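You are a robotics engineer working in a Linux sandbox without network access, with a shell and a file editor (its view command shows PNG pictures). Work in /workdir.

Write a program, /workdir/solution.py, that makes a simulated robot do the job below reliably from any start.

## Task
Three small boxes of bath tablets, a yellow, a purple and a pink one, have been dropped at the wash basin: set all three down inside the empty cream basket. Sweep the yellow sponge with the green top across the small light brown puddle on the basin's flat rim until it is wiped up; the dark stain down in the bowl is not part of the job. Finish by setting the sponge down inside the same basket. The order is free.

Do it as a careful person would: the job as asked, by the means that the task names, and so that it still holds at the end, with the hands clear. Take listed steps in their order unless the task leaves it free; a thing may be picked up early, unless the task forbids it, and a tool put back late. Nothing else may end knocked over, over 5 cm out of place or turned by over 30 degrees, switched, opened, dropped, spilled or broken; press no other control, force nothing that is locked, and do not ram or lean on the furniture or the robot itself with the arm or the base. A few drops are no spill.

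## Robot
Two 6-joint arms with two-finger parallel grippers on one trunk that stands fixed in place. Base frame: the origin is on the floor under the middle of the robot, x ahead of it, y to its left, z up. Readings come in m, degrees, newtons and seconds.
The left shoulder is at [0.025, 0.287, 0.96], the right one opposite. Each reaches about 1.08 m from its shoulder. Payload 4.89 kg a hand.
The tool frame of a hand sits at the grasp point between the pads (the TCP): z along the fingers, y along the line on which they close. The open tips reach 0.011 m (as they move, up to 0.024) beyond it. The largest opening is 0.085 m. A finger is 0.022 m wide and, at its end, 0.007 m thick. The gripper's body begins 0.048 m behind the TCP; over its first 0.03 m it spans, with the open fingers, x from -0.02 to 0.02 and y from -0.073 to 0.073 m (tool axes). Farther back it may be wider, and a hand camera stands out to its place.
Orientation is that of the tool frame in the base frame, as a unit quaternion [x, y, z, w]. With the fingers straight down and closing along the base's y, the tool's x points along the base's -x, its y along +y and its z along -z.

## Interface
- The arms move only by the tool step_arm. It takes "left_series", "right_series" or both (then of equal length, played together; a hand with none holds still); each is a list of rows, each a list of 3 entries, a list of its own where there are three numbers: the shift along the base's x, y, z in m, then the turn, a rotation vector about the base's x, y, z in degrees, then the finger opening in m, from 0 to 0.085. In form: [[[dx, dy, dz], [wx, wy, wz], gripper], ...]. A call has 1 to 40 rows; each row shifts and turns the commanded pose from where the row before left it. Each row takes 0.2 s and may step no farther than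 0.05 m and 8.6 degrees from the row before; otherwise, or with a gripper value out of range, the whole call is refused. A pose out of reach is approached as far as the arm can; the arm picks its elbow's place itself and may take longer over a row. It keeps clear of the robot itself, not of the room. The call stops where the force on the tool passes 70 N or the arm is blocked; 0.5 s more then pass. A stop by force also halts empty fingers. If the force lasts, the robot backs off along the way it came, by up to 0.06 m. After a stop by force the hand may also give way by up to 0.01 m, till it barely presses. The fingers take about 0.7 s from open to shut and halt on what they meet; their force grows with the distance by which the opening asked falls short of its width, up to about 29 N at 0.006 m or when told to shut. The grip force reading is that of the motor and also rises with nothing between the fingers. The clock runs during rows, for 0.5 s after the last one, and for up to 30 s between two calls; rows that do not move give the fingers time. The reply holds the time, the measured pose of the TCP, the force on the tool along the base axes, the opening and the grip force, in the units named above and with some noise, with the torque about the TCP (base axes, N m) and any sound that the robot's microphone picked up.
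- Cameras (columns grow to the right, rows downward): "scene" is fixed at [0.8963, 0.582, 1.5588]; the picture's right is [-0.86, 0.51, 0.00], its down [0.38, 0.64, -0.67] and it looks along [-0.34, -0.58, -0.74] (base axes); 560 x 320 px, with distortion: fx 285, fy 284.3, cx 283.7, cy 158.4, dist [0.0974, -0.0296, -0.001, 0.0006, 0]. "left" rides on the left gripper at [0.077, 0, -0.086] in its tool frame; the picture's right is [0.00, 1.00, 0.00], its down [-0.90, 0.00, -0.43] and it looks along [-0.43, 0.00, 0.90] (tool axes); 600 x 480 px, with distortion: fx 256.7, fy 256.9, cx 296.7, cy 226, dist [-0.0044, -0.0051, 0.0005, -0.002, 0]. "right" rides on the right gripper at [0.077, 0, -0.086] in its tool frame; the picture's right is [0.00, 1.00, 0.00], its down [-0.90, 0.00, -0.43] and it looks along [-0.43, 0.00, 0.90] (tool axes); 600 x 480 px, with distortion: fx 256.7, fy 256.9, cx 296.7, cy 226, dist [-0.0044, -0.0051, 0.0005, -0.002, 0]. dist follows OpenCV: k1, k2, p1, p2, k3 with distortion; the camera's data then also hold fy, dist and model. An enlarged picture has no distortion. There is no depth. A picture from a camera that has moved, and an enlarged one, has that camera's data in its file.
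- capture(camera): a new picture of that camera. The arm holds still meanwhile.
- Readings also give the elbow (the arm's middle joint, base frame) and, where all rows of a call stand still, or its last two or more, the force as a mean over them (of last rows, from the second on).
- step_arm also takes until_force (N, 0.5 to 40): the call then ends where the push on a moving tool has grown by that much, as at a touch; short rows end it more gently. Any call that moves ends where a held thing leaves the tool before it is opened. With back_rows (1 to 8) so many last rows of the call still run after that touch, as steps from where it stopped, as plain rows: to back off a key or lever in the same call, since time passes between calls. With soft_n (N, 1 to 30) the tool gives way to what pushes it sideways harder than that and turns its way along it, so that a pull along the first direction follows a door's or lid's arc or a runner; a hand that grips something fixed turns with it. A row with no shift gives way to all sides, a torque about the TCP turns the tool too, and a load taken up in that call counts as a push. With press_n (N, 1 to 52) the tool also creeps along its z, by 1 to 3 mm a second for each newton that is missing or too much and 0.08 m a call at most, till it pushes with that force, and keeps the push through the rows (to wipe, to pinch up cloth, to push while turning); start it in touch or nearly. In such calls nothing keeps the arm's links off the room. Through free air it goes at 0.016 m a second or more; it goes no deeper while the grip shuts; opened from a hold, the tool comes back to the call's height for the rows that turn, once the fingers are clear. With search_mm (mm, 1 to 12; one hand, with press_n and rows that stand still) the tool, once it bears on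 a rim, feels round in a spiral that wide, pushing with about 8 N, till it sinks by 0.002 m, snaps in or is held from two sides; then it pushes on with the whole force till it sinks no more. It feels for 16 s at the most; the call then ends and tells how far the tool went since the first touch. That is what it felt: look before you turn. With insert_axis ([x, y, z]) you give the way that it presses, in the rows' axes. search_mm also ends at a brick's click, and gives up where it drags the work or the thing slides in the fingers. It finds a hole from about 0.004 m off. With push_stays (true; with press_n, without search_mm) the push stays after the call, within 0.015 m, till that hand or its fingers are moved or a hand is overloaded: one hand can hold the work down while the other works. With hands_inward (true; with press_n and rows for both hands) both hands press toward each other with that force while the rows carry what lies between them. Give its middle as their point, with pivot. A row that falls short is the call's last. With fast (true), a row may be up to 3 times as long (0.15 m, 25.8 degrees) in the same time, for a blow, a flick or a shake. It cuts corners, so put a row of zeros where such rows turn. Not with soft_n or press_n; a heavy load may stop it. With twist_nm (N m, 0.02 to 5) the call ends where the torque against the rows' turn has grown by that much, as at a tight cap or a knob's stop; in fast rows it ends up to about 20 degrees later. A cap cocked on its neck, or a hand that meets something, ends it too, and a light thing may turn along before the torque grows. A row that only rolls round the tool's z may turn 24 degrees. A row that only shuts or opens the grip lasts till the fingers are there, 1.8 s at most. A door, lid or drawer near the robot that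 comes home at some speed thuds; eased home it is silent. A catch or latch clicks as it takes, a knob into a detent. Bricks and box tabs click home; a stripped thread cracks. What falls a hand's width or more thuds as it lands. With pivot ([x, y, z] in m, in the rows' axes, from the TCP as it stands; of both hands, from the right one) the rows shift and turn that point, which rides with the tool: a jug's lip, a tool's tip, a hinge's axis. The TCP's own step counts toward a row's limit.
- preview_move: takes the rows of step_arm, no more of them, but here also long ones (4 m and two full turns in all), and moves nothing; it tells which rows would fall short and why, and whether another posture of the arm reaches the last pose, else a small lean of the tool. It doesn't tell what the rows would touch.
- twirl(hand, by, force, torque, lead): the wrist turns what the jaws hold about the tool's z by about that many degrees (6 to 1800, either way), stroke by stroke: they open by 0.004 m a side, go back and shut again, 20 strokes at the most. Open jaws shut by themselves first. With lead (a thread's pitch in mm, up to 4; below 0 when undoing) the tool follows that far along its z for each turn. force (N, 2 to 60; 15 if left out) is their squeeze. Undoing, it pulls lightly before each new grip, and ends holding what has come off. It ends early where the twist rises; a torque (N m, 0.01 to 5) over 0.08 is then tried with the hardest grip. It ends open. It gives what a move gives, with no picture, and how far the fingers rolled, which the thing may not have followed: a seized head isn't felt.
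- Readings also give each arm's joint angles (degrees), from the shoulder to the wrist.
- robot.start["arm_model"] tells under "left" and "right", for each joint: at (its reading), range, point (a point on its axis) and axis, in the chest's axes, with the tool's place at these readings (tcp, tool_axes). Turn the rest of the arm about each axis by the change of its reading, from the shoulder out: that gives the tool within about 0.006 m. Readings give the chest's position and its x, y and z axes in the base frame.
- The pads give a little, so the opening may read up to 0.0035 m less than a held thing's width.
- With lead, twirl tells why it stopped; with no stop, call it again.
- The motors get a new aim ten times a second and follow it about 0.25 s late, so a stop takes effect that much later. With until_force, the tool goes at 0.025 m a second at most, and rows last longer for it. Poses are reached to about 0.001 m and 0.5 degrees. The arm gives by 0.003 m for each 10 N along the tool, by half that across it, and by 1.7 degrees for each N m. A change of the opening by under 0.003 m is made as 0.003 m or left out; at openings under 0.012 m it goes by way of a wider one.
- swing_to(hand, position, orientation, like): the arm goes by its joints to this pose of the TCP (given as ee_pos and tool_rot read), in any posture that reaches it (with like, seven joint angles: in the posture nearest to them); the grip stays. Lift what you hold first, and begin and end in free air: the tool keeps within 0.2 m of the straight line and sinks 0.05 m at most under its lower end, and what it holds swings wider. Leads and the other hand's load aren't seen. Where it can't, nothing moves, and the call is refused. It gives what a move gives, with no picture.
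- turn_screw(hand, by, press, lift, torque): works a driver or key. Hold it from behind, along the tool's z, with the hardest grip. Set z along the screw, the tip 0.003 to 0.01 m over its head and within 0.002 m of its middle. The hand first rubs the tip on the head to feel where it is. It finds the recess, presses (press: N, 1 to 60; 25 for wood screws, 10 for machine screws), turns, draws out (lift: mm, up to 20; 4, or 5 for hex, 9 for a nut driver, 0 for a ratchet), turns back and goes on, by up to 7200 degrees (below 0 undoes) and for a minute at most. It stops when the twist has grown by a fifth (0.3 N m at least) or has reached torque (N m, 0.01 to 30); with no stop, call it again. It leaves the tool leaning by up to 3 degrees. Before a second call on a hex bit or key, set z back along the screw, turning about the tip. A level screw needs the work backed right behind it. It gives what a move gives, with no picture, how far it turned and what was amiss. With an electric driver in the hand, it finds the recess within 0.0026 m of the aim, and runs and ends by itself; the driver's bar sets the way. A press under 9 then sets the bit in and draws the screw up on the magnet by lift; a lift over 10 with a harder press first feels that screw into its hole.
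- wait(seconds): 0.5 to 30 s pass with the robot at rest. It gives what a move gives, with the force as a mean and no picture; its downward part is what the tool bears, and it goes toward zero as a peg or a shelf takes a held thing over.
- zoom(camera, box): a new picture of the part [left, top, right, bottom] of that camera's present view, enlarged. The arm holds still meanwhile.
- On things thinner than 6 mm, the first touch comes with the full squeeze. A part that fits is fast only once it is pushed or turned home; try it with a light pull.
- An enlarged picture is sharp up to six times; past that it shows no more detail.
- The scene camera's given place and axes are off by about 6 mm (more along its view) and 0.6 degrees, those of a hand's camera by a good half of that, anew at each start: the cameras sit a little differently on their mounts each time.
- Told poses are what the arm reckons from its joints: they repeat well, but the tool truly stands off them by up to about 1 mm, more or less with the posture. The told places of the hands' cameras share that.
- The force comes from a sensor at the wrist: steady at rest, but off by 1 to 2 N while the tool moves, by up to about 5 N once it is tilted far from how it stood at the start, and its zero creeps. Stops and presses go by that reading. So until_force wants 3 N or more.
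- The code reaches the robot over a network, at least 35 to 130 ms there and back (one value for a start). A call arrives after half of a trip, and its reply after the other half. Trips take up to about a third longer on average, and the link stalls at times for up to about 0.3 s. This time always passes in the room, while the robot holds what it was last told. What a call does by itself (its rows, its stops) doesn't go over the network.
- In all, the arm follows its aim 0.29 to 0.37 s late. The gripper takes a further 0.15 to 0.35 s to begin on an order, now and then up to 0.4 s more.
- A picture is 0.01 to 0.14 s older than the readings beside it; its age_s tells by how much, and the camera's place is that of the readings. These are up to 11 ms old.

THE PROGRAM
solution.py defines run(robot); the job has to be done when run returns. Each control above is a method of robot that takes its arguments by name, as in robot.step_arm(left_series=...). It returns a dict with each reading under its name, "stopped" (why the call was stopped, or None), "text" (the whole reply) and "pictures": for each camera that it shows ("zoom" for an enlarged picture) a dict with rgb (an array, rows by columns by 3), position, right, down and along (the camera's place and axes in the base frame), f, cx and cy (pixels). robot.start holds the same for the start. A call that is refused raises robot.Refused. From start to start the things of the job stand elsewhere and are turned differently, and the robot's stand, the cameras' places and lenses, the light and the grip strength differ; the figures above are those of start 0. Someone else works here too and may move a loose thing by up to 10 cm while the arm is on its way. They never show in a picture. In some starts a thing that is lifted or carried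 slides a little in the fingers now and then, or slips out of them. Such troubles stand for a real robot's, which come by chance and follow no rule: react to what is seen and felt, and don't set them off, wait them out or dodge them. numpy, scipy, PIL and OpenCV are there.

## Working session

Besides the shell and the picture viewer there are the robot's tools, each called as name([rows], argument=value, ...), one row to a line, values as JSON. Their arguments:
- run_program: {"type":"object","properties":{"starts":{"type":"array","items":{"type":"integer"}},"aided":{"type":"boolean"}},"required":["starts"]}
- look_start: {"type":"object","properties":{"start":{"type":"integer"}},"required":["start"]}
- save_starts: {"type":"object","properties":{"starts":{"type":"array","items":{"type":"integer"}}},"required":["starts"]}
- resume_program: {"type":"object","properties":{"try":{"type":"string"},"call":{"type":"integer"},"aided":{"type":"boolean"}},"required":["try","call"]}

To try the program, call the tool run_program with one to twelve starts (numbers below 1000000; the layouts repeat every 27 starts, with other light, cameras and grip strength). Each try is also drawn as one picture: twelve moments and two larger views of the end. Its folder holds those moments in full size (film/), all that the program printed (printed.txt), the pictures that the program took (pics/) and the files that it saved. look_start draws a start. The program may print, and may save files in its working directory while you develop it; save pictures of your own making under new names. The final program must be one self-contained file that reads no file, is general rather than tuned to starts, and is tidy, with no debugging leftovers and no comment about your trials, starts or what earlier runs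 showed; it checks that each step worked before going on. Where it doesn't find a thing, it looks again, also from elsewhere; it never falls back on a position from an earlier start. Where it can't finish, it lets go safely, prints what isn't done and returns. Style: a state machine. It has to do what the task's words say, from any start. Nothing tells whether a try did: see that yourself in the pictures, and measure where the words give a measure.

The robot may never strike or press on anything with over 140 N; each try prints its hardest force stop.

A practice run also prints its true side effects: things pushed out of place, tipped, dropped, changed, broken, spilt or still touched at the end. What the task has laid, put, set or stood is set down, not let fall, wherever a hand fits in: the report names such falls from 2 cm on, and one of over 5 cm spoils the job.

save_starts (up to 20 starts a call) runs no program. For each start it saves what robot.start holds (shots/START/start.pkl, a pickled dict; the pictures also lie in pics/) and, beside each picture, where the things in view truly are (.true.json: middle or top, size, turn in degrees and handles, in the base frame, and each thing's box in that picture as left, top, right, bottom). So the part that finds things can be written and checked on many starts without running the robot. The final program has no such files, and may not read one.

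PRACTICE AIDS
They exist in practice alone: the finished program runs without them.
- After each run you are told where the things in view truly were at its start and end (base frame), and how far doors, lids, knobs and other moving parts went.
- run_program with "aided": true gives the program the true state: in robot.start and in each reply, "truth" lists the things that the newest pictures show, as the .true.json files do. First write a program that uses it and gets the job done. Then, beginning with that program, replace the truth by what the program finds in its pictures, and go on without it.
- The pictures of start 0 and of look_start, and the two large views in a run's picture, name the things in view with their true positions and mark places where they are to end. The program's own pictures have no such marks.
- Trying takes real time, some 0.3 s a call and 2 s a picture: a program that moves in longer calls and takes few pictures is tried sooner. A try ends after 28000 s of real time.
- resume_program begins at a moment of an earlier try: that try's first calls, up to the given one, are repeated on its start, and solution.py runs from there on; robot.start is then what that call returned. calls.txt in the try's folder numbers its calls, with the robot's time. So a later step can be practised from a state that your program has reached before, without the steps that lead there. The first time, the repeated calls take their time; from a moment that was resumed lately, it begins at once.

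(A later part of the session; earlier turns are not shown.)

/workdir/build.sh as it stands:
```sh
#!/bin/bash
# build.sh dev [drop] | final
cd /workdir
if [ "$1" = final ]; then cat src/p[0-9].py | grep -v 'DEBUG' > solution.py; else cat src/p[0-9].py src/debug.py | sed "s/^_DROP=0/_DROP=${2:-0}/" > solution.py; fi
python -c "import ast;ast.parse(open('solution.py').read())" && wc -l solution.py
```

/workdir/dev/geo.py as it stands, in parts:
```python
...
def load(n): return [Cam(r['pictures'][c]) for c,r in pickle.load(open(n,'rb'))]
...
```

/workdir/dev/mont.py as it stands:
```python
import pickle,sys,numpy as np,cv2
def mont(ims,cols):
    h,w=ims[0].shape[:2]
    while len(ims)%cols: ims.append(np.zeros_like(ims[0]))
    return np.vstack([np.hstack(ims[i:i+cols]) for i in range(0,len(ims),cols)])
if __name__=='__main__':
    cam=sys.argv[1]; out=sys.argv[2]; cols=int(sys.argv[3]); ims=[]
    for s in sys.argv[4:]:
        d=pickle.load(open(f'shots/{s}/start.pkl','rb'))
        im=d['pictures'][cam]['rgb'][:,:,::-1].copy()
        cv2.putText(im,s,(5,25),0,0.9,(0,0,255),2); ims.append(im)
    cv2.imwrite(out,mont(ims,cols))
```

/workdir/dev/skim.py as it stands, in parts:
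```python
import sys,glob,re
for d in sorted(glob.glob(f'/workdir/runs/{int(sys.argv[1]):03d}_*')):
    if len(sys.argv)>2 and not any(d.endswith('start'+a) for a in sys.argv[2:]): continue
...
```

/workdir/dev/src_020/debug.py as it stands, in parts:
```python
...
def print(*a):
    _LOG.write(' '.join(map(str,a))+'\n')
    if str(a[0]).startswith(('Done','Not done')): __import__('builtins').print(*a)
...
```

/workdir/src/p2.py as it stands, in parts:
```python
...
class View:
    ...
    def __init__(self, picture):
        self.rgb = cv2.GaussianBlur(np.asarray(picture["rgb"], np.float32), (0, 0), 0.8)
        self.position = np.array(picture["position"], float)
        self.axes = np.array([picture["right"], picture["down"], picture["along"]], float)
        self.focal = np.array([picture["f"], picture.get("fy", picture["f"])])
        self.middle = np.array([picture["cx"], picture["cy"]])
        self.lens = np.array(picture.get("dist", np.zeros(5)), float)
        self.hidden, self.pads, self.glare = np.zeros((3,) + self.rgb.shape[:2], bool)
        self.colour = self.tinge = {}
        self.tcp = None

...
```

```bash
cd /workdir && ALL=$(cat dev/all.txt); A=$(echo $ALL | cut -d' ' -f1-16); B=$(echo $ALL | cut -d' ' -f17-)
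export OMP_NUM_THREADS=1
time (python dev/b4.py $A > /tmp/b4a.txt &  python dev/b4.py $B > /tmp/b4b.txt; wait); cat /tmp/b4a.txt /tmp/b4b.txt | grep -v basket | cut -c1-110 | head -70
```

```text
16:105 10 APPROACH thing pink box 0.83 True err [-8.  4.  0.] [0.06  0.022 0.06 ] 
16:105 12 GRASP thing pink box 0.77 True err [-8.  4.  0.] [0.06  0.022 0.06 ] 
16:4 4 GRASP thing pink box 0.57 True err [-15.  -7. -19.] [0.06  0.06  0.022] 
16:6 18 CARRY held yellow box 0.91 True err [-0. -3.  3.] [0.022 0.06  0.06 ] adj [ 0.862 -4.228  5.53 ] 17 pr
16:9 5 RECOVER held purple box 0.81 True err [ 1.  3. -6.] [0.022 0.06  0.06 ] adj [ -0.21    8.043 -89.737] 1
16:9 15 CARRY held pink box 0.96 True err [-0.  2.  9.] [0.022 0.06  0.06 ] adj [-0.368  2.668 -0.498] 1 prior
16:9 42 SET_DOWN thing sponge 0.94 True err [  1.  -2. -10.] [0.094 0.064 0.032] 
17:105 2 APPROACH thing pink box 0.55 True err [10.  3.  0.] [0.06  0.022 0.06 ] 
17:110 32 GRASP held sponge 0.93 True err [-0. -0. -5.] [0.094 0.064 0.032] adj [  0.448  -0.985 -12.754] 5 pr
17:111 32 GRASP held sponge 0.93 True err [-1.  0. -3.] [0.094 0.064 0.032] adj [ -1.496  -0.082 -11.214] 5 pr
17:113 30 GRASP held sponge 0.93 True err [-0.  1. -2.] [0.094 0.064 0.032] adj [  0.828  -0.71  -10.319] 6 pr
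17:115 35 GRASP held sponge 0.92 True err [-1. -0. -4.] [0.094 0.064 0.032] adj [ -0.188  -0.838 -11.445] 5 pr
17:115 37 SET_DOWN thing sponge 0.90 True err [ -0.   2. -10.] [0.094 0.064 0.032] 
17:115 38 INSPECT thing sponge 0.94 True err [ -0.   2. -10.] [0.094 0.064 0.032] 
17:116 20 GRASP held sponge 0.93 True err [ 1. -2. -2.] [0.094 0.064 0.032] adj [ 0.802 -3.949 -9.109] 5 prior
17:119 27 GRASP held sponge 0.93 True err [ 1. -1. -4.] [0.094 0.064 0.032] adj [  0.915   0.363 -12.332] 6 pr
17:120 7 APPROACH thing sponge 0.88 True err [-17.  -5.   0.] [0.094 0.064 0.032] 
17:121 5 GRASP held yellow box 0.85 True err [-5. -1. 36.] [0.022 0.06  0.06 ] adj [ -5.859  -2.609 -48.533] 4
17:121 11 APPROACH thing sponge 0.71 True err [11. 11.  0.] [0.094 0.064 0.032] 
17:121 13 RECOVER held pink box 0.79 True err [ 3. -2. -4.] [0.022 0.06  0.06 ] adj [ -1.353  -7.123 -87.522] 
17:121 13 RECOVER thing sponge 0.83 True err [18. 18.  0.] [0.094 0.064 0.032] 
17:121 23 GRASP thing sponge 0.57 True err [-12.  19.   0.] [0.094 0.064 0.032] 
17:121 42 CARRY held sponge 0.84 True err [-1.  8. -6.] [0.094 0.064 0.032] adj [-11.337  21.415 -14.198] 17 p
17:121 43 SET_DOWN held sponge 1.00 True err [ 10. -12.   4.] [0.094 0.064 0.032] adj [0. 0. 0.] 0 prior err [
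17:121 44 SET_DOWN thing sponge 0.94 True err [-0. 10. -2.] [0.094 0.064 0.032] 
('thing', False) 494 err p50/90/max [ 1.8  4.3 25.4] val p2/10/50 [0.804 0.895 0.966]
('thing', True) 307 err p50/90/max [ 1.4  2.6 10.4] val p2/10/50 [0.865 0.931 0.958]
('held', True) 196 err p50/90/max [ 2.1  4.8 36.5] val p2/10/50 [0.912 0.929 0.963]
('held', False) 6 err p50/90/max [2.  6.  7.2] val p2/10/50 [0.794 0.801 0.951]
18:122 24 RECOVER held sponge 0.86 True err [-1. -5. 63.] [0.094 0.064 0.032] adj [  0.305  -3.546 -28.94 ] 63
18:122 25 RECOVER held sponge 0.93 True err [-1. -6. 62.] [0.094 0.064 0.032] adj [ 0.026 -0.723 -0.464] 1 pri
18:122 26 RECOVER held sponge 0.94 True err [-1. -7. 62.] [0.094 0.064 0.032] adj [-0.004 -0.335  0.044] 0 pri
18:122 27 RECOVER held sponge 0.94 True err [-1. -7. 62.] [0.094 0.064 0.032] adj [ 0.024 -0.23  -0.007] 0 pri
18:123 5 RECOVER held purple box 0.45 False err [ 5.  9. 76.] [0.022 0.06  0.06 ] adj [   7.051   -9.4   -114.
18:123 25 RECOVER held yellow box 0.79 True err [-16.  -1.  57.] [0.06  0.022 0.06 ] adj [ 20.865  -2.96  -28.
18:123 26 CARRY held yellow box 0.62 True err [ -7. -45.  51.] [0.06  0.022 0.06 ] adj [  4.383 -97.323 -34.55
18:125 13 RECOVER held yellow box 0.53 False err [ -6. -23. 140.] [0.022 0.06  0.06 ] adj [  -4.321  -31.302 -
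18:125 32 GRASP thing purple box 0.57 True err [  5. -54.   0.] [0.06  0.022 0.06 ] 
18:126 25 APPROACH thing sponge 0.58 True err [-31.  47.  -6.] [0.094 0.064 0.032] 
18:126 27 GRASP thing sponge 0.64 True err [  5.  48. -17.] [0.094 0.064 0.032] 
18:126 46 RECOVER held sponge 0.80 True err [1. 1. 1.] [0.094 0.064 0.032] adj [  0.075   0.342 -93.214] 7 pri
18:126 52 CARRY held sponge 0.95 True err [ -0.   6. -11.] [0.094 0.064 0.032] adj [ 0.035  0.616 -0.891] 0 pr
18:126 53 SET_DOWN thing sponge 0.83 True err [-1. 20. -1.] [0.094 0.064 0.032] 
18:127 5 RECOVER held purple box 0.64 True err [ 1.  3. 21.] [0.022 0.06  0.06 ] adj [  6.664   6.604 -94.476]
18:128 12 APPROACH thing sponge 0.64 True err [-7. 10.  0.] [0.094 0.064 0.032] 
18:128 13 APPROACH thing sponge 0.94 True err [-0. 11.  0.] [0.094 0.064 0.032] 
18:128 15 GRASP thing sponge 0.94 True err [-0. 11.  0.] [0.094 0.064 0.032] 
18:128 25 RECOVER held pink box 0.35 False err [-16.   8. 121.] [0.022 0.06  0.06 ] adj [ -13.488    3.139 -12
18:128 30 RECOVER held pink box 0.66 True err [ 8.  2. 62.] [0.022 0.06  0.06 ] adj [ -0.749 -12.108 -89.171] 
18:129 6 RECOVER held yellow box 0.38 False err [-34. -23.  71.] [0.022 0.06  0.06 ] adj [ 23.983 -39.661 -14.
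18:129 10 RECOVER held purple box 0.52 False err [-16. -34.  64.] [0.022 0.06  0.06 ] adj [ 12.349 -27.606 -70
19:122 23 RECOVER held purple box 0.78 True err [-0.  2. 26.] [0.022 0.06  0.06 ] adj [  3.591  -1.565 -58.748
19:122 27 RECOVER held purple box 0.81 True err [ 0.  0. 28.] [0.022 0.06  0.06 ] adj [ -2.238  -0.649 -49.073
19:122 38 GRASP held sponge 0.93 True err [ 2. -0. -2.] [0.094 0.064 0.032] adj [ 1.311  0.481 -9.856] 5 prior
19:129 26 RECOVER held purple box 0.53 False err [-12.  42. 217.] [0.022 0.06  0.06 ] adj [  7.138  -7.695 -90
19:129 37 SET_DOWN thing pink box 0.94 True err [-2. 10. -1.] [0.06  0.022 0.06 ] 
19:130 5 RECOVER held purple box 0.71 True err [ 3. -2. 11.] [0.022 0.06  0.06 ] adj [  5.174 -29.522 -73.851]
19:130 21 RECOVER held pink box 0.70 True err [-7.  6. 18.] [0.022 0.06  0.06 ] adj [ -3.054  -4.893 -93.791] 
19:130 32 RECOVER held sponge 0.86 True err [ 2. 11. 65.] [0.094 0.064 0.032] adj [  0.231  14.423 -30.139] 71
19:131 15 RECOVER held pink box 0.74 True err [ 1. -2.  8.] [0.022 0.06  0.06 ] adj [  2.763 -18.713 -76.153] 
19:131 16 SEARCH thing pink box 0.65 True err [13. 20. -1.] [0.06  0.022 0.06 ] 
19:131 24 GRASP thing pink box 0.71 True err [-0. -1. -1.] [0.06  0.022 0.06 ] 
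19:131 25 GRASP held pink box 0.85 True err [ 0. -0. -1.] [0.022 0.06  0.06 ] adj [  1.935 -18.581  -5.211] 32
19:131 26 CARRY held pink box 0.93 True err [-0. -0. -1.] [0.022 0.06  0.06 ] adj [ 2.193  3.328 -0.512] 10 pr
19:131 36 CARRY thing pink box 0.72 True err [ -4.  23. -21.] [0.06  0.06  0.022] 
19:132 29 RECOVER held sponge 0.86 True err [ 1. -6. 52.] [0.094 0.064 0.032] adj [ -0.76   -7.594 -45.51 ] 57
19:132 33 RECOVER held sponge 0.86 True err [-1.  7. 54.] [0.094 0.064 0.032] adj [ -1.814   9.386 -46.866] 63
19:133 19 GRASP thing pink box 0.90 True err [8. 1. 0.] [0.06  0.022 0.06 ] 
19:133 21 RECOVER held pink box 0.62 True err [-19.  14.  69.] [0.06  0.022 0.06 ] adj [-13.46  -19.709 -14.56
19:133 30 RECOVER held pink box 0.81 True err [-2.  2. 32.] [0.022 0.06  0.06 ] adj [ -0.388   2.934 -45.241] 
real	3m42.670s
user	6m41.997s
sys	0m2.957s
```

```bash
cd /workdir && python dev/show.py 17:105:2 16:105:10 12
```

```text
(no output)
```

View /workdir/dev/m1.png

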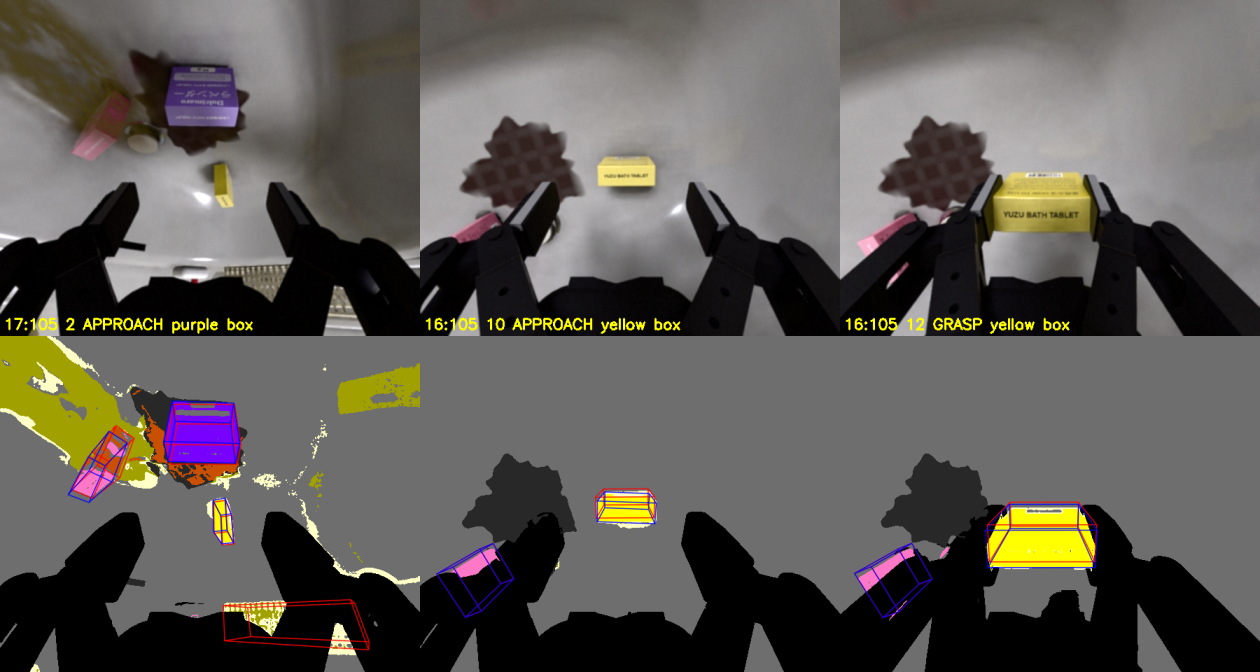

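```bash
cd /workdir && ls runs/020_start1000 runs/020_start1000/pics | head -30 && cat runs/020_start1000/pics/$(ls runs/020_start1000/pics | grep right.json | tail -1)
cat > dev/rim.py <<'E'
# rim.py RUN [START..]: the first and the last picture from the rim station of each try
import sys,glob,json,cv2,numpy as np
sys.path.insert(0,'/workdir/dev')
from mont import mont
A=[]
for d in sorted(glob.glob(f'/workdir/runs/{int(sys.argv[1]):03d}_*')):
    if len(sys.argv)>2 and not any(d.endswith('start'+a) for a in sys.argv[2:]): continue
    P=[]
    for f in sorted(glob.glob(d+'/pics/*right.json')):
        j=json.load(open(f)); j=j.get('camera',j)
        P.append((f[:-5]+'.png',j))
    def isrim(j): return abs(j['right'][0])>0.99 and j['position'][2]>0.98 and abs(j['along'][2]+1)<0.02
    R=[p for p in P if isrim(p[1])]
    pair=[]
    for f,j in (R[0],R[-1]) if R else ():
        im=cv2.imread(f); c=np.array([0.65,j['position'][1]-0.0,0.79])
        im=im[20:330,:] 
        im=cv2.resize(im,None,fx=0.5,fy=0.5,interpolation=cv2.INTER_AREA); im=np.clip(im*(150/np.median(im)),0,255).astype(np.uint8)
        cv2.putText(im,d.split('start')[-1]+' #'+f.split('/')[-1][:3],(3,14),0,0.5,(0,0,255),1); pair.append(im)
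    print(d.split('/')[-1],len(R))
    if pair: A.append(np.vstack(pair))
cv2.imwrite('/workdir/dev/m1.png',mont(A,min(len(A),5)))
E
python dev/rim.py 20
```

```text
runs/020_start1000:
calls.txt
film
film.png
pics
printed.txt
solution.py

runs/020_start1000/pics:
000_left.json
000_left.png
000_right.json
000_right.png
000_scene.json
000_scene.png
004_left.json
004_left.png
006_left.json
006_left.png
009_left.json
009_left.png
011_left.json
011_left.png
015_left.json
015_left.png
018_left.json
018_left.png
026_left.json
026_left.png
029_left.json
{"position": [0.685, -0.3516, 1.0701], "right": [-1.0, 0.0018, -0.0044], "down": [0.0017, 1.0, 0.0079], "along": [0.0044, 0.0079, -1.0], "f": 256.7, "cx": 296.7, "cy": 226.0, "fy": 256.9, "dist": [-0.0044, -0.0051, 0.0005, -0.002, 0], "model": "radial", "age_s": 0.019}020_start1000 2
020_start1001 2
020_start1002 2
020_start1003 2
020_start1004 2
020_start1005 2
020_start1006 2
020_start1007 2
020_start1008 2
```

View /workdir/dev/m1.png

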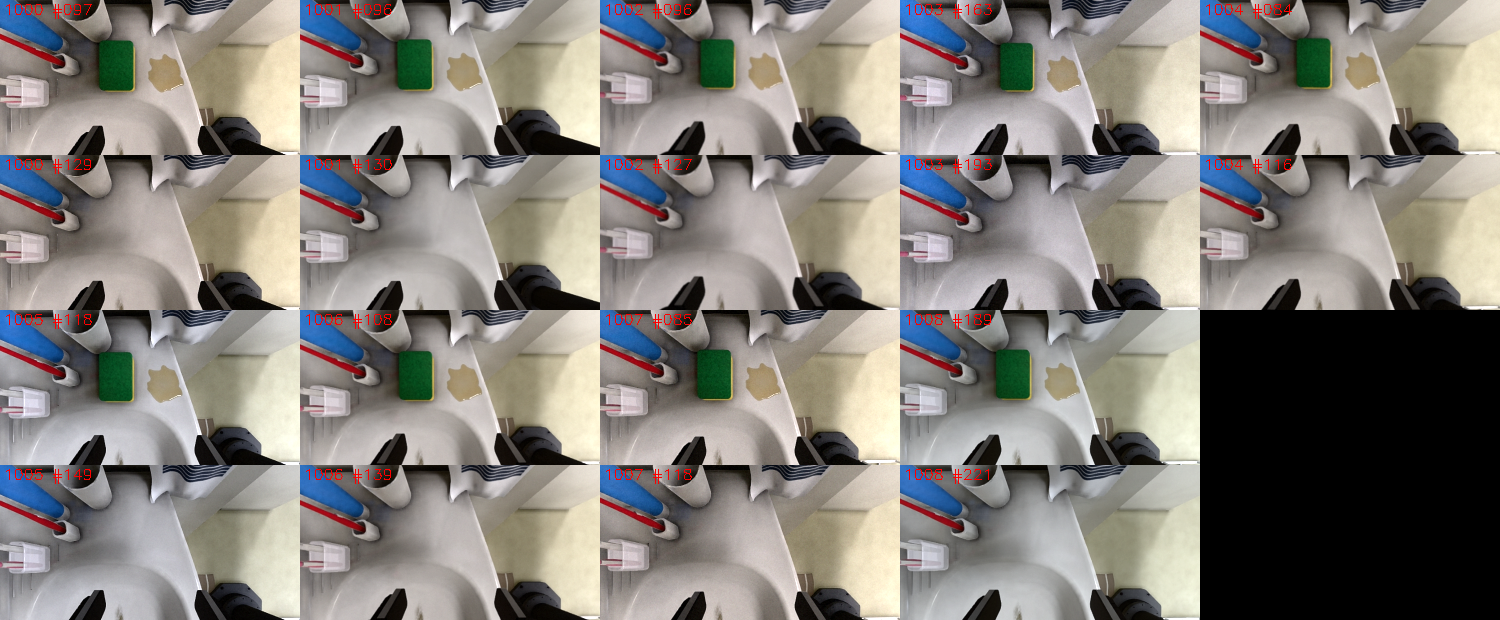

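```bash
cd /workdir && ./build.sh dev
```

```text
1570 solution.py
```

run_program(starts=[1008,1009,1010,1011,1012,1013,1014,1015,1016,1017])

```text
start 1008: the program ran to its end; ended at 336 s after 126 calls; force stops 0; side effects: none; picture: runs/022_start1008/film.png
truly, at the start (base frame, m): yuzu bath tablet box middle [0.796, 0.008, 0.673], turned -97.0 degrees; soap basket top [0.775, 0.255, 0.793], turned -84.0 degrees; lavender bath tablet box middle [0.689, -0.13, 0.673], turned 170.0 degrees; blossom bath tablet box middle [0.789, -0.173, 0.673], turned -40.0 degrees; sponge middle [0.75, -0.47, 0.806]; hand towel middle [0.623, -0.571, 1.028], its own corners [[0.677, -0.541, 0.791], [0.555, -0.566, 0.771], [0.555, -0.575, 0.836], [0.686, -0.583, 0.842]], 5% lying open; toothbrush middle [0.851, -0.476, 0.885], turned 10.0 degrees; washer power button middle [0.424, 0.492, 0.98], slid to -0.0 (shut 0.0, open 0.003); rinsing cup middle [0.795, -0.555, 0.833], turned -90.0 degrees; toothbrush middle [0.911, -0.405, 0.875], turned -90.0 degrees
truly, at the end (base frame, m): yuzu bath tablet box middle [0.828, 0.269, 0.824]; soap basket top [0.775, 0.255, 0.793], turned -84.0 degrees; lavender bath tablet box middle [0.823, 0.302, 0.824]; blossom bath tablet box middle [0.831, 0.232, 0.824]; sponge middle [0.723, 0.249, 0.81], turned 97.0 degrees; hand towel middle [0.623, -0.571, 1.028], its own corners [[0.677, -0.541, 0.791], [0.555, -0.566, 0.771], [0.555, -0.575, 0.836], [0.686, -0.583, 0.842]], 5% lying open; soap basket middle [0.771, 0.254, 0.833], turned -84.0 degrees; washer power button middle [0.424, 0.492, 0.98], slid to -0.0 (shut 0.0, open 0.003); toothbrush middle [0.851, -0.476, 0.885], turned 10.0 degrees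; rinsing cup middle [0.795, -0.555, 0.833], turned -90.0 degrees; tissue box middle [0.601, 0.582, 1.038], turned -76.0 degrees; mirror heater switch middle [1.003, 0.128, 1.179], turned to -10.0 degrees (shut -10.0, open 10.0); flat tray middle [0.602, 0.587, 1.043], turned -76.0 degrees; mirror light switch middle [1.003, 0.128, 1.214], turned to -10.0 degrees (shut -10.0, open 10.0); white toothbrush stand middle [0.85, -0.472, 0.812], turned -80.0 degrees; toothbrush middle [0.911, -0.405, 0.875], turned -90.0 degrees
truly, parts that move: washer power button slides from 0 (shut) to 3 (open) mm: -0 at the start, -0 to -0 on the way, -0 at the end; mirror heater switch turns from -10 (shut) to 10 (open) degrees: -10 at the start, -10 to -10 on the way, -10 at the end; mirror light switch turns from -10 (shut) to 10 (open) degrees: -10 at the start, -10 to -10 on the way, -10 at the end; drain knob slides from 0 (shut) to 24 (open) mm: -0 at the start, -0 to -0 on the way, -0 at the end; pop-up plug slides from 0 (shut) to 12 (open) mm: 12 at the start, 12 to 12 on the way, 12 at the end; right vanity door turns from 0 (shut) to 86 (open) degrees: 0 at the start, 0 to 0 on the way, 0 at the end; basin tap turns from 0 (shut) to 28 (open) degrees: -0 at the start, -0 to -0 on the way, -0 at the end
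Done: the rim is dry and all lies in the basket.

start 1009: the program ran to its end; ended at 314 s after 112 calls; force stops 0; side effects: none; picture: runs/022_start1009/film.png
truly, at the start (base frame, m): yuzu bath tablet box middle [0.799, -0.01, 0.673], turned -44.0 degrees; soap basket top [0.775, 0.355, 0.793], turned -84.0 degrees; lavender bath tablet box middle [0.67, -0.049, 0.673], turned -104.0 degrees; blossom bath tablet box middle [0.834, -0.131, 0.673], turned -120.0 degrees; sponge middle [0.75, -0.37, 0.806]; hand towel middle [0.623, -0.47, 1.028], its own corners [[0.677, -0.441, 0.791], [0.555, -0.466, 0.771], [0.555, -0.475, 0.836], [0.686, -0.483, 0.842]], 5% lying open; toothbrush middle [0.851, -0.375, 0.885], turned 10.0 degrees; rinsing cup middle [0.795, -0.455, 0.833], turned -90.0 degrees; white toothbrush stand middle [0.85, -0.372, 0.812], turned -80.0 degrees; toothpaste tube middle [0.875, -0.418, 0.867], turned -100.0 degrees; toothbrush middle [0.911, -0.305, 0.875], turned -90.0 degrees; toothbrush middle [0.913, -0.335, 0.875], turned -30.0 degrees; clear toothbrush stand middle [0.915, -0.318, 0.82], turned -90.0 degrees
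truly, at the end (base frame, m): yuzu bath tablet box middle [0.826, 0.402, 0.824]; soap basket top [0.775, 0.355, 0.793], turned -84.0 degrees; lavender bath tablet box middle [0.83, 0.366, 0.824]; blossom bath tablet box middle [0.833, 0.33, 0.824]; sponge middle [0.724, 0.349, 0.81], turned 96.0 degrees; hand towel middle [0.623, -0.47, 1.028], its own corners [[0.677, -0.441, 0.791], [0.555, -0.466, 0.771], [0.555, -0.475, 0.836], [0.686, -0.483, 0.842]], 5% lying open; soap basket middle [0.771, 0.355, 0.833], turned -84.0 degrees; washer power button middle [0.424, 0.592, 0.98], slid to -0.0 (shut 0.0, open 0.003); toothbrush middle [0.851, -0.375, 0.885], turned 10.0 degrees; rinsing cup middle [0.795, -0.455, 0.833], turned -90.0 degrees; mirror heater switch middle [1.003, 0.228, 1.179], turned to -10.0 degrees (shut -10.0, open 10.0); tissue box middle [0.601, 0.682, 1.038], turned -76.0 degrees; mirror light switch middle [1.003, 0.228, 1.214], turned to -10.0 degrees (shut -10.0, open 10.0); white toothbrush stand middle [0.85, -0.372, 0.812], turned -80.0 degrees; toothbrush middle [0.911, -0.305, 0.875], turned -90.0 degrees; washer start button middle [0.424, 0.652, 0.98], slid to -0.0 (shut 0.0, open 0.003)
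truly, parts that move: mirror heater switch turns from -10 (shut) to 10 (open) degrees: -10 at the start, -10 to -10 on the way, -10 at the end; mirror light switch turns from -10 (shut) to 10 (open) degrees: -10 at the start, -10 to -10 on the way, -10 at the end; washer power button slides from 0 (shut) to 3 (open) mm: -0 at the start, -0 to -0 on the way, -0 at the end; drain knob slides from 0 (shut) to 24 (open) mm: -0 at the start, -0 to -0 on the way, -0 at the end; pop-up plug slides from 0 (shut) to 12 (open) mm: 12 at the start, 12 to 12 on the way, 12 at the end; basin tap turns from 0 (shut) to 28 (open) degrees: -0 at the start, -0 to -0 on the way, -0 at the end; right vanity door turns from 0 (shut) to 86 (open) degrees: 0 at the start, 0 to 0 on the way, 0 at the end; washer start button slides from 0 (shut) to 3 (open) mm: -0 at the start, -0 to -0 on the way, -0 at the end
Done: the rim is dry and all lies in the basket.

start 1010: the program ran to its end; ended at 294 s after 110 calls; force stops 0; side effects: none; picture: runs/022_start1010/film.png
truly, at the start (base frame, m): yuzu bath tablet box middle [0.811, -0.06, 0.673], turned 61.0 degrees; soap basket top [0.775, 0.305, 0.793], turned -84.0 degrees; lavender bath tablet box middle [0.675, -0.116, 0.673], turned -57.0 degrees; blossom bath tablet box middle [0.82, -0.171, 0.673], turned 9.0 degrees; sponge middle [0.75, -0.42, 0.806]; hand towel middle [0.623, -0.52, 1.028], its own corners [[0.677, -0.491, 0.791], [0.555, -0.516, 0.771], [0.555, -0.525, 0.836], [0.686, -0.533, 0.842]], 5% lying open; toothbrush middle [0.851, -0.425, 0.885], turned 10.0 degrees; rinsing cup middle [0.795, -0.505, 0.833], turned -90.0 degrees; white toothbrush stand middle [0.85, -0.422, 0.812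], turned -80.0 degrees
truly, at the end (base frame, m): yuzu bath tablet box middle [0.825, 0.351, 0.824]; soap basket top [0.775, 0.305, 0.793], turned -84.0 degrees; lavender bath tablet box middle [0.829, 0.311, 0.824]; blossom bath tablet box middle [0.832, 0.282, 0.824]; sponge middle [0.723, 0.301, 0.81], turned 97.0 degrees; hand towel middle [0.623, -0.52, 1.028], its own corners [[0.677, -0.491, 0.791], [0.555, -0.516, 0.771], [0.555, -0.525, 0.836], [0.686, -0.533, 0.842]], 5% lying open; soap basket middle [0.771, 0.305, 0.833], turned -84.0 degrees; washer power button middle [0.424, 0.542, 0.98], slid to -0.0 (shut 0.0, open 0.003); toothbrush middle [0.851, -0.425, 0.885], turned 10.0 degrees; rinsing cup middle [0.795, -0.505, 0.833], turned -90.0 degrees; tissue box middle [0.601, 0.632, 1.038], turned -76.0 degrees; mirror heater switch middle [1.003, 0.178, 1.179], turned to -10.0 degrees (shut -10.0, open 10.0); washer start button middle [0.424, 0.602, 0.98], slid to -0.0 (shut 0.0, open 0.003); flat tray middle [0.601, 0.637, 1.043], turned -76.0 degrees; mirror light switch middle [1.003, 0.178, 1.214], turned to -10.0 degrees (shut -10.0, open 10.0); white toothbrush stand middle [0.85, -0.422, 0.812], turned -80.0 degrees
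truly, parts that move: mirror heater switch turns from -10 (shut) to 10 (open) degrees: -10 at the start, -10 to -10 on the way, -10 at the end; mirror light switch turns from -10 (shut) to 10 (open) degrees: -10 at the start, -10 to -10 on the way, -10 at the end; drain knob slides from 0 (shut) to 24 (open) mm: -0 at the start, -0 to -0 on the way, -0 at the end; pop-up plug slides from 0 (shut) to 12 (open) mm: 12 at the start, 12 to 12 on the way, 12 at the end; basin tap turns from 0 (shut) to 28 (open) degrees: -0 at the start, -0 to -0 on the way, -0 at the end; left vanity door turns from 0 (shut) to 100 (open) degrees: 0 at the start, 0 to 0 on the way, 0 at the end; right vanity door turns from 0 (shut) to 86 (open) degrees: 0 at the start, 0 to 0 on the way, 0 at the end; washer power button slides from 0 (shut) to 3 (open) mm: -0 at the start, -0 to -0 on the way, -0 at the end
Done: the rim is dry and all lies in the basket.

start 1011: the program ran to its end; ended at 301 s after 114 calls; force stops 0; side effects: none; picture: runs/022_start1011/film.png
truly, at the start (base frame, m): yuzu bath tablet box middle [0.773, 0.055, 0.673], turned 98.0 degrees; soap basket top [0.775, 0.305, 0.793], turned -84.0 degrees; lavender bath tablet box middle [0.673, -0.072, 0.673], turned 92.0 degrees; blossom bath tablet box middle [0.82, -0.136, 0.673], turned -168.0 degrees; sponge middle [0.75, -0.42, 0.806]; hand towel middle [0.623, -0.521, 1.028], its own corners [[0.677, -0.491, 0.791], [0.555, -0.516, 0.771], [0.555, -0.525, 0.836], [0.686, -0.533, 0.842]], 5% lying open; washer power button middle [0.424, 0.542, 0.98], slid to -0.0 (shut 0.0, open 0.003); soap basket middle [0.771, 0.304, 0.833], turned -84.0 degrees
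truly, at the end (base frame, m): yuzu bath tablet box middle [0.831, 0.318, 0.824]; soap basket top [0.775, 0.305, 0.793], turned -84.0 degrees; lavender bath tablet box middle [0.826, 0.35, 0.824]; blossom bath tablet box middle [0.835, 0.278, 0.824]; sponge middle [0.726, 0.297, 0.81]; hand towel middle [0.623, -0.521, 1.028], its own corners [[0.677, -0.491, 0.791], [0.555, -0.516, 0.771], [0.555, -0.525, 0.836], [0.686, -0.533, 0.842]], 5% lying open; soap basket middle [0.771, 0.304, 0.833], turned -84.0 degrees; washer power button middle [0.424, 0.542, 0.98], slid to -0.0 (shut 0.0, open 0.003); toothbrush middle [0.851, -0.426, 0.885], turned 10.0 degrees; rinsing cup middle [0.795, -0.505, 0.833], turned -90.0 degrees; mirror heater switch middle [1.003, 0.178, 1.179], turned to -10.0 degrees (shut -10.0, open 10.0); tissue box middle [0.601, 0.632, 1.038], turned -76.0 degrees; white toothbrush stand middle [0.85, -0.422, 0.812], turned -80.0 degrees; mirror light switch middle [1.003, 0.178, 1.214], turned to -10.0 degrees (shut -10.0, open 10.0); toothbrush middle [0.911, -0.355, 0.875], turned -90.0 degrees; toothbrush middle [0.913, -0.385, 0.875], turned -30.0 degrees
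truly, parts that move: washer power button slides from 0 (shut) to 3 (open) mm: -0 at the start, -0 to -0 on the way, -0 at the end; mirror heater switch turns from -10 (shut) to 10 (open) degrees: -10 at the start, -10 to -10 on the way, -10 at the end; mirror light switch turns from -10 (shut) to 10 (open) degrees: -10 at the start, -10 to -10 on the way, -10 at the end; drain knob slides from 0 (shut) to 24 (open) mm: -0 at the start, -0 to -0 on the way, -0 at the end; pop-up plug slides from 0 (shut) to 12 (open) mm: 12 at the start, 12 to 12 on the way, 12 at the end; right vanity door turns from 0 (shut) to 86 (open) degrees: 0 at the start, 0 to 0 on the way, 0 at the end; basin tap turns from 0 (shut) to 28 (open) degrees: -0 at the start, -0 to -0 on the way, -0 at the end; washer start button slides from 0 (shut) to 3 (open) mm: -0 at the start, -0 to -0 on the way, -0 at the end
Done: the rim is dry and all lies in the basket.

start 1012: the program ran to its end; ended at 277 s after 112 calls; force stops 0; side effects: none; picture: runs/022_start1012/film.png
truly, at the start (base frame, m): yuzu bath tablet box middle [0.798, 0.132, 0.673], turned 32.0 degrees; soap basket top [0.775, 0.355, 0.793], turned -84.0 degrees; lavender bath tablet box middle [0.705, -0.026, 0.673], turned 86.0 degrees; blossom bath tablet box middle [0.861, -0.07, 0.673], turned -148.0 degrees; sponge middle [0.75, -0.37, 0.806]; hand towel middle [0.623, -0.471, 1.028], its own corners [[0.677, -0.441, 0.791], [0.555, -0.466, 0.771], [0.555, -0.475, 0.836], [0.686, -0.483, 0.842]], 5% lying open; soap basket middle [0.771, 0.354, 0.833], turned -84.0 degrees; toothbrush middle [0.851, -0.376, 0.885], turned 10.0 degrees; rinsing cup middle [0.795, -0.455, 0.833], turned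 -90.0 degrees; washer power button middle [0.424, 0.592, 0.98], slid to -0.0 (shut 0.0, open 0.003); toothpaste tube middle [0.875, -0.418, 0.867], turned -100.0 degrees; toothbrush middle [0.911, -0.305, 0.875], turned -90.0 degrees; toothbrush middle [0.913, -0.335, 0.875], turned -30.0 degrees; white toothbrush stand middle [0.85, -0.372, 0.812], turned -80.0 degrees
truly, at the end (base frame, m): yuzu bath tablet box middle [0.826, 0.403, 0.824]; soap basket top [0.775, 0.355, 0.793], turned -84.0 degrees; lavender bath tablet box middle [0.83, 0.367, 0.824]; blossom bath tablet box middle [0.834, 0.333, 0.824]; sponge middle [0.724, 0.35, 0.81]; hand towel middle [0.623, -0.471, 1.028], its own corners [[0.677, -0.441, 0.791], [0.555, -0.466, 0.771], [0.555, -0.475, 0.836], [0.686, -0.483, 0.842]], 5% lying open; soap basket middle [0.771, 0.354, 0.833], turned -84.0 degrees; washer power button middle [0.424, 0.592, 0.98], slid to -0.0 (shut 0.0, open 0.003); toothbrush middle [0.851, -0.376, 0.885], turned 10.0 degrees; rinsing cup middle [0.795, -0.455, 0.833], turned -90.0 degrees; tissue box middle [0.601, 0.682, 1.038], turned -76.0 degrees; mirror heater switch middle [1.003, 0.228, 1.179], turned to -10.0 degrees (shut -10.0, open 10.0); mirror light switch middle [1.003, 0.228, 1.214], turned to -10.0 degrees (shut -10.0, open 10.0); flat tray middle [0.602, 0.687, 1.043], turned -76.0 degrees; white toothbrush stand middle [0.85, -0.372, 0.812], turned -80.0 degrees; toothbrush middle [0.911, -0.305, 0.875], turned -90.0 degrees
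truly, parts that move: washer power button slides from 0 (shut) to 3 (open) mm: -0 at the start, -0 to -0 on the way, -0 at the end; mirror heater switch turns from -10 (shut) to 10 (open) degrees: -10 at the start, -10 to -10 on the way, -10 at the end; mirror light switch turns from -10 (shut) to 10 (open) degrees: -10 at the start, -10 to -10 on the way, -10 at the end; drain knob slides from 0 (shut) to 24 (open) mm: -0 at the start, -0 to -0 on the way, -0 at the end; pop-up plug slides from 0 (shut) to 12 (open) mm: 12 at the start, 12 to 12 on the way, 12 at the end; right vanity door turns from 0 (shut) to 86 (open) degrees: 0 at the start, 0 to 0 on the way, 0 at the end; basin tap turns from 0 (shut) to 28 (open) degrees: -0 at the start, -0 to -0 on the way, -0 at the end
Done: the rim is dry and all lies in the basket.

start 1013: the program ran to its end; ended at 290 s after 112 calls; force stops 0; side effects: none; picture: runs/022_start1013/film.png
truly, at the start (base frame, m): yuzu bath tablet box middle [0.777, 0.088, 0.673], turned -33.0 degrees; soap basket top [0.775, 0.305, 0.793], turned -84.0 degrees; lavender bath tablet box middle [0.709, -0.101, 0.673], turned 139.0 degrees; blossom bath tablet box middle [0.83, -0.137, 0.673], turned -123.0 degrees; sponge middle [0.75, -0.42, 0.806]; hand towel middle [0.623, -0.521, 1.028], its own corners [[0.677, -0.491, 0.791], [0.555, -0.516, 0.771], [0.555, -0.525, 0.836], [0.686, -0.533, 0.842]], 5% lying open; soap basket middle [0.771, 0.304, 0.833], turned -84.0 degrees; washer power button middle [0.424, 0.542, 0.98], slid to -0.0 (shut 0.0, open 0.003)
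truly, at the end (base frame, m): yuzu bath tablet box middle [0.826, 0.349, 0.824]; soap basket top [0.775, 0.305, 0.793], turned -84.0 degrees; lavender bath tablet box middle [0.831, 0.314, 0.824]; blossom bath tablet box middle [0.833, 0.279, 0.824]; sponge middle [0.724, 0.298, 0.81]; hand towel middle [0.623, -0.521, 1.028], its own corners [[0.677, -0.491, 0.791], [0.555, -0.516, 0.771], [0.555, -0.525, 0.836], [0.686, -0.533, 0.842]], 5% lying open; soap basket middle [0.771, 0.304, 0.833], turned -84.0 degrees; toothbrush middle [0.851, -0.426, 0.885], turned 10.0 degrees; rinsing cup middle [0.795, -0.505, 0.833], turned -90.0 degrees; white toothbrush stand middle [0.85, -0.422, 0.812], turned -80.0 degrees; toothbrush middle [0.911, -0.355, 0.875], turned -90.0 degrees
truly, parts that move: washer power button slides from 0 (shut) to 3 (open) mm: -0 at the start, -0 to -0 on the way, -0 at the end; drain knob slides from 0 (shut) to 24 (open) mm: -0 at the start, -0 to -0 on the way, -0 at the end; pop-up plug slides from 0 (shut) to 12 (open) mm: 12 at the start, 12 to 12 on the way, 12 at the end; basin tap turns from 0 (shut) to 28 (open) degrees: -0 at the start, -0 to -0 on the way, -0 at the end; left vanity door turns from 0 (shut) to 100 (open) degrees: 0 at the start, 0 to 0 on the way, 0 at the end; small vanity drawer slides from 0 (shut) to 336 (open) mm: 0 at the start, 0 to 0 on the way, 0 at the end; right vanity door turns from 0 (shut) to 86 (open) degrees: 0 at the start, 0 to 0 on the way, 0 at the end; washer start button slides from 0 (shut) to 3 (open) mm: -0 at the start, -0 to -0 on the way, -0 at the end
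Done: the rim is dry and all lies in the basket.

start 1014: the program ran to its end; ended at 295 s after 114 calls; force stops 0; side effects: none; picture: runs/022_start1014/film.png
truly, at the start (base frame, m): yuzu bath tablet box middle [0.82, -0.022, 0.673], turned -164.0 degrees; soap basket top [0.775, 0.255, 0.793], turned -84.0 degrees; lavender bath tablet box middle [0.701, -0.1, 0.673], turned -63.0 degrees; blossom bath tablet box middle [0.804, -0.185, 0.673], turned -80.0 degrees; sponge middle [0.75, -0.47, 0.806]; hand towel middle [0.623, -0.57, 1.028], its own corners [[0.677, -0.541, 0.791], [0.555, -0.566, 0.771], [0.555, -0.575, 0.836], [0.686, -0.583, 0.842]], 5% lying open; soap basket middle [0.771, 0.255, 0.833], turned -84.0 degrees; toothbrush middle [0.851, -0.475, 0.885], turned 10.0 degrees; rinsing cup middle [0.795, -0.555, 0.833], turned -90.0 degrees; washer power button middle [0.424, 0.492, 0.98], slid to -0.0 (shut 0.0, open 0.003); toothbrush middle [0.911, -0.405, 0.875], turned -90.0 degrees; white toothbrush stand middle [0.85, -0.472, 0.812], turned -80.0 degrees; toothbrush middle [0.913, -0.435, 0.875], turned -30.0 degrees; toothpaste tube middle [0.875, -0.518, 0.867], turned -100.0 degrees
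truly, at the end (base frame, m): yuzu bath tablet box middle [0.837, 0.233, 0.824]; soap basket top [0.775, 0.255, 0.793], turned -84.0 degrees; lavender bath tablet box middle [0.825, 0.302, 0.824]; blossom bath tablet box middle [0.827, 0.268, 0.824]; sponge middle [0.724, 0.249, 0.81], turned 95.0 degrees; hand towel middle [0.623, -0.57, 1.028], its own corners [[0.677, -0.541, 0.791], [0.555, -0.566, 0.771], [0.555, -0.575, 0.836], [0.686, -0.583, 0.842]], 5% lying open; soap basket middle [0.771, 0.255, 0.833], turned -84.0 degrees; washer power button middle [0.424, 0.492, 0.98], slid to -0.0 (shut 0.0, open 0.003); toothbrush middle [0.851, -0.475, 0.885], turned 10.0 degrees; rinsing cup middle [0.795, -0.555, 0.833], turned -90.0 degrees; tissue box middle [0.601, 0.582, 1.038], turned -76.0 degrees; mirror heater switch middle [1.003, 0.128, 1.179], turned to -10.0 degrees (shut -10.0, open 10.0); washer start button middle [0.424, 0.552, 0.98], slid to -0.0 (shut 0.0, open 0.003); mirror light switch middle [1.003, 0.128, 1.214], turned to -10.0 degrees (shut -10.0, open 10.0); flat tray middle [0.601, 0.587, 1.043], turned -76.0 degrees; white toothbrush stand middle [0.85, -0.472, 0.812], turned -80.0 degrees
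truly, parts that move: washer power button slides from 0 (shut) to 3 (open) mm: -0 at the start, -0 to -0 on the way, -0 at the end; mirror heater switch turns from -10 (shut) to 10 (open) degrees: -10 at the start, -10 to -10 on the way, -10 at the end; mirror light switch turns from -10 (shut) to 10 (open) degrees: -10 at the start, -10 to -10 on the way, -10 at the end; drain knob slides from 0 (shut) to 24 (open) mm: -0 at the start, -0 to -0 on the way, -0 at the end; pop-up plug slides from 0 (shut) to 12 (open) mm: 12 at the start, 12 to 12 on the way, 12 at the end; right vanity door turns from 0 (shut) to 86 (open) degrees: 0 at the start, 0 to 0 on the way, 0 at the end; basin tap turns from 0 (shut) to 28 (open) degrees: -0 at the start, -0 to -0 on the way, -0 at the end; washer start button slides from 0 (shut) to 3 (open) mm: -0 at the start, -0 to -0 on the way, -0 at the end
Done: the rim is dry and all lies in the basket.

start 1015: the program ran to its end; ended at 297 s after 113 calls; force stops 0; side effects: none; picture: runs/022_start1015/film.png
truly, at the start (base frame, m): yuzu bath tablet box middle [0.854, -0.019, 0.673], turned 150.0 degrees; soap basket top [0.775, 0.255, 0.793], turned -84.0 degrees; lavender bath tablet box middle [0.74, -0.138, 0.673], turned -116.0 degrees; blossom bath tablet box middle [0.854, -0.239, 0.673], turned -137.0 degrees; sponge middle [0.75, -0.47, 0.806]; hand towel middle [0.623, -0.57, 1.028], its own corners [[0.677, -0.541, 0.791], [0.555, -0.566, 0.771], [0.555, -0.575, 0.836], [0.686, -0.583, 0.842]], 5% lying open; soap basket middle [0.771, 0.255, 0.833], turned -84.0 degrees; toothbrush middle [0.851, -0.475, 0.885], turned 10.0 degrees
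truly, at the end (base frame, m): yuzu bath tablet box middle [0.825, 0.303, 0.824]; soap basket top [0.775, 0.259, 0.793], turned -84.0 degrees; lavender bath tablet box middle [0.83, 0.266, 0.824]; blossom bath tablet box middle [0.834, 0.227, 0.824]; sponge middle [0.724, 0.247, 0.81]; hand towel middle [0.623, -0.57, 1.028], its own corners [[0.677, -0.541, 0.791], [0.555, -0.566, 0.771], [0.555, -0.575, 0.836], [0.686, -0.583, 0.842]], 5% lying open; soap basket middle [0.771, 0.259, 0.833], turned -84.0 degrees; toothbrush middle [0.851, -0.475, 0.885], turned 10.0 degrees; rinsing cup middle [0.795, -0.555, 0.833], turned -90.0 degrees; tissue box middle [0.601, 0.582, 1.038], turned -76.0 degrees; mirror heater switch middle [1.003, 0.128, 1.179], turned to -10.0 degrees (shut -10.0, open 10.0); flat tray middle [0.601, 0.587, 1.043], turned -76.0 degrees; mirror light switch middle [1.003, 0.128, 1.214], turned to -10.0 degrees (shut -10.0, open 10.0); white toothbrush stand middle [0.85, -0.472, 0.812], turned -80.0 degrees; toothbrush middle [0.911, -0.405, 0.875], turned -90.0 degrees
truly, parts that move: mirror heater switch turns from -10 (shut) to 10 (open) degrees: -10 at the start, -10 to -10 on the way, -10 at the end; mirror light switch turns from -10 (shut) to 10 (open) degrees: -10 at the start, -10 to -10 on the way, -10 at the end; drain knob slides from 0 (shut) to 24 (open) mm: -0 at the start, -0 to -0 on the way, -0 at the end; pop-up plug slides from 0 (shut) to 12 (open) mm: 12 at the start, 12 to 12 on the way, 12 at the end; basin tap turns from 0 (shut) to 28 (open) degrees: -0 at the start, -0 to -0 on the way, -0 at the end; right vanity door turns from 0 (shut) to 86 (open) degrees: 0 at the start, 0 to 0 on the way, 0 at the end
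Done: the rim is dry and all lies in the basket.

start 1016: the program ran to its end; ended at 310 s after 126 calls; force stops 0; side effects: none; picture: runs/022_start1016/film.png
truly, at the start (base frame, m): yuzu bath tablet box middle [0.838, 0.046, 0.673], turned -28.0 degrees; soap basket top [0.775, 0.305, 0.793], turned -84.0 degrees; lavender bath tablet box middle [0.736, -0.111, 0.673], turned 135.0 degrees; blossom bath tablet box middle [0.862, -0.142, 0.673], turned -172.0 degrees; sponge middle [0.75, -0.42, 0.806]; hand towel middle [0.623, -0.52, 1.028], its own corners [[0.677, -0.491, 0.791], [0.555, -0.516, 0.771], [0.555, -0.525, 0.836], [0.686, -0.533, 0.842]], 5% lying open; soap basket middle [0.771, 0.305, 0.833], turned -84.0 degrees; mirror heater switch middle [1.003, 0.178, 1.179], turned to -10.0 degrees (shut -10.0, open 10.0); mirror light switch middle [1.003, 0.178, 1.214], turned to -10.0 degrees (shut -10.0, open 10.0)
truly, at the end (base frame, m): yuzu bath tablet box middle [0.825, 0.349, 0.824]; soap basket top [0.775, 0.305, 0.793], turned -84.0 degrees; lavender bath tablet box middle [0.829, 0.317, 0.824]; blossom bath tablet box middle [0.833, 0.283, 0.824]; sponge middle [0.724, 0.299, 0.81]; hand towel middle [0.623, -0.52, 1.028], its own corners [[0.677, -0.491, 0.791], [0.555, -0.516, 0.771], [0.555, -0.525, 0.836], [0.686, -0.533, 0.842]], 5% lying open; soap basket middle [0.771, 0.305, 0.833], turned -84.0 degrees; washer power button middle [0.424, 0.542, 0.98], slid to -0.0 (shut 0.0, open 0.003); toothbrush middle [0.851, -0.425, 0.885], turned 10.0 degrees; rinsing cup middle [0.795, -0.505, 0.833], turned -90.0 degrees; tissue box middle [0.601, 0.632, 1.038], turned -76.0 degrees; mirror heater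 switch middle [1.003, 0.178, 1.179], turned to -10.0 degrees (shut -10.0, open 10.0); washer start button middle [0.424, 0.602, 0.98], slid to -0.0 (shut 0.0, open 0.003); mirror light switch middle [1.003, 0.178, 1.214], turned to -10.0 degrees (shut -10.0, open 10.0); white toothbrush stand middle [0.85, -0.422, 0.812], turned -80.0 degrees; flat tray middle [0.601, 0.637, 1.043], turned -76.0 degrees
truly, parts that move: mirror heater switch turns from -10 (shut) to 10 (open) degrees: -10 at the start, -10 to -10 on the way, -10 at the end; mirror light switch turns from -10 (shut) to 10 (open) degrees: -10 at the start, -10 to -10 on the way, -10 at the end; baby oil flip cap turns from 0 (shut) to 150 (open) degrees: -0 at the start, -0 to -0 on the way, -0 at the end; drain knob slides from 0 (shut) to 24 (open) mm: -0 at the start, -0 to -0 on the way, -0 at the end; pop-up plug slides from 0 (shut) to 12 (open) mm: 12 at the start, 12 to 12 on the way, 12 at the end; basin tap turns from 0 (shut) to 28 (open) degrees: -0 at the start, -0 to -0 on the way, -0 at the end; right vanity door turns from 0 (shut) to 86 (open) degrees: 0 at the start, 0 to 0 on the way, 0 at the end; washer power button slides from 0 (shut) to 3 (open) mm: -0 at the start, -0 to -0 on the way, -0 at the end
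Done: the rim is dry and all lies in the basket.

start 1017: the program ran to its end; ended at 339 s after 127 calls; force stops 0; side effects: none; picture: runs/022_start1017/film.png
truly, at the start (base frame, m): yuzu bath tablet box middle [0.841, -0.004, 0.673], turned 75.0 degrees; soap basket top [0.775, 0.255, 0.793], turned -84.0 degrees; lavender bath tablet box middle [0.71, -0.151, 0.673], turned -171.0 degrees; blossom bath tablet box middle [0.79, -0.217, 0.673], turned 32.0 degrees; sponge middle [0.75, -0.47, 0.806]; hand towel middle [0.623, -0.57, 1.028], its own corners [[0.677, -0.541, 0.791], [0.555, -0.566, 0.771], [0.555, -0.575, 0.836], [0.686, -0.583, 0.842]], 5% lying open
truly, at the end (base frame, m): yuzu bath tablet box middle [0.832, 0.229, 0.824]; soap basket top [0.775, 0.255, 0.793], turned -84.0 degrees; lavender bath tablet box middle [0.825, 0.299, 0.824]; blossom bath tablet box middle [0.829, 0.261, 0.824]; sponge middle [0.724, 0.25, 0.81], turned 97.0 degrees; hand towel middle [0.623, -0.57, 1.028], its own corners [[0.677, -0.541, 0.791], [0.555, -0.566, 0.771], [0.555, -0.575, 0.836], [0.686, -0.583, 0.842]], 5% lying open; soap basket middle [0.771, 0.255, 0.833], turned -84.0 degrees; toothbrush middle [0.851, -0.475, 0.885], turned 10.0 degrees; tissue box middle [0.601, 0.582, 1.038], turned -76.0 degrees; rinsing cup middle [0.795, -0.555, 0.833], turned -90.0 degrees; mirror heater switch middle [1.003, 0.128, 1.179], turned to -10.0 degrees (shut -10.0, open 10.0); flat tray middle [0.601, 0.587, 1.043], turned -76.0 degrees; mirror light switch middle [1.003, 0.128, 1.214], turned to -10.0 degrees (shut -10.0, open 10.0); white toothbrush stand middle [0.85, -0.472, 0.812], turned -80.0 degrees; toothbrush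 middle [0.911, -0.405, 0.875], turned -90.0 degrees
truly, parts that move: mirror heater switch turns from -10 (shut) to 10 (open) degrees: -10 at the start, -10 to -10 on the way, -10 at the end; mirror light switch turns from -10 (shut) to 10 (open) degrees: -10 at the start, -10 to -10 on the way, -10 at the end; drain knob slides from 0 (shut) to 24 (open) mm: -0 at the start, -0 to -0 on the way, -0 at the end; pop-up plug slides from 0 (shut) to 12 (open) mm: 12 at the start, 12 to 12 on the way, 12 at the end; right vanity door turns from 0 (shut) to 86 (open) degrees: 0 at the start, 0 to 0 on the way, 0 at the end; basin tap turns from 0 (shut) to 28 (open) degrees: -0 at the start, -0 to -0 on the way, -0 at the end
Done: the rim is dry and all lies in the basket.
```

```bash
cd /workdir && python dev/skim.py 22 | cut -c1-200 | head -70; python dev/rim.py 22 | tr '\n' ' '
```

```text
== 022_start1008
== 022_start1009
== 022_start1010
== 022_start1011
== 022_start1012
== 022_start1013
== 022_start1014
42:   #16 held yellow box 0.90 [0.835 0.228 0.913] thin-elev 20 g 5.1 w 0.0552 adj [-4. -0. -5.] 20
45:   #17 held yellow box 0.94 [0.835 0.239 0.908] thin-elev 15 g 5.3 w 0.0552 adj [7. 0. 2.] 15
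== 022_start1015
47:   .. touch at [0.8321, 0.2308, 0.85] g 3.9 dz 7
== 022_start1016
== 022_start1017
022_start1008 2 022_start1009 2 022_start1010 2 022_start1011 2 022_start1012 2 022_start1013 2 022_start1014 2 022_start1015 2 022_start1016 2 022_start1017 2 
```

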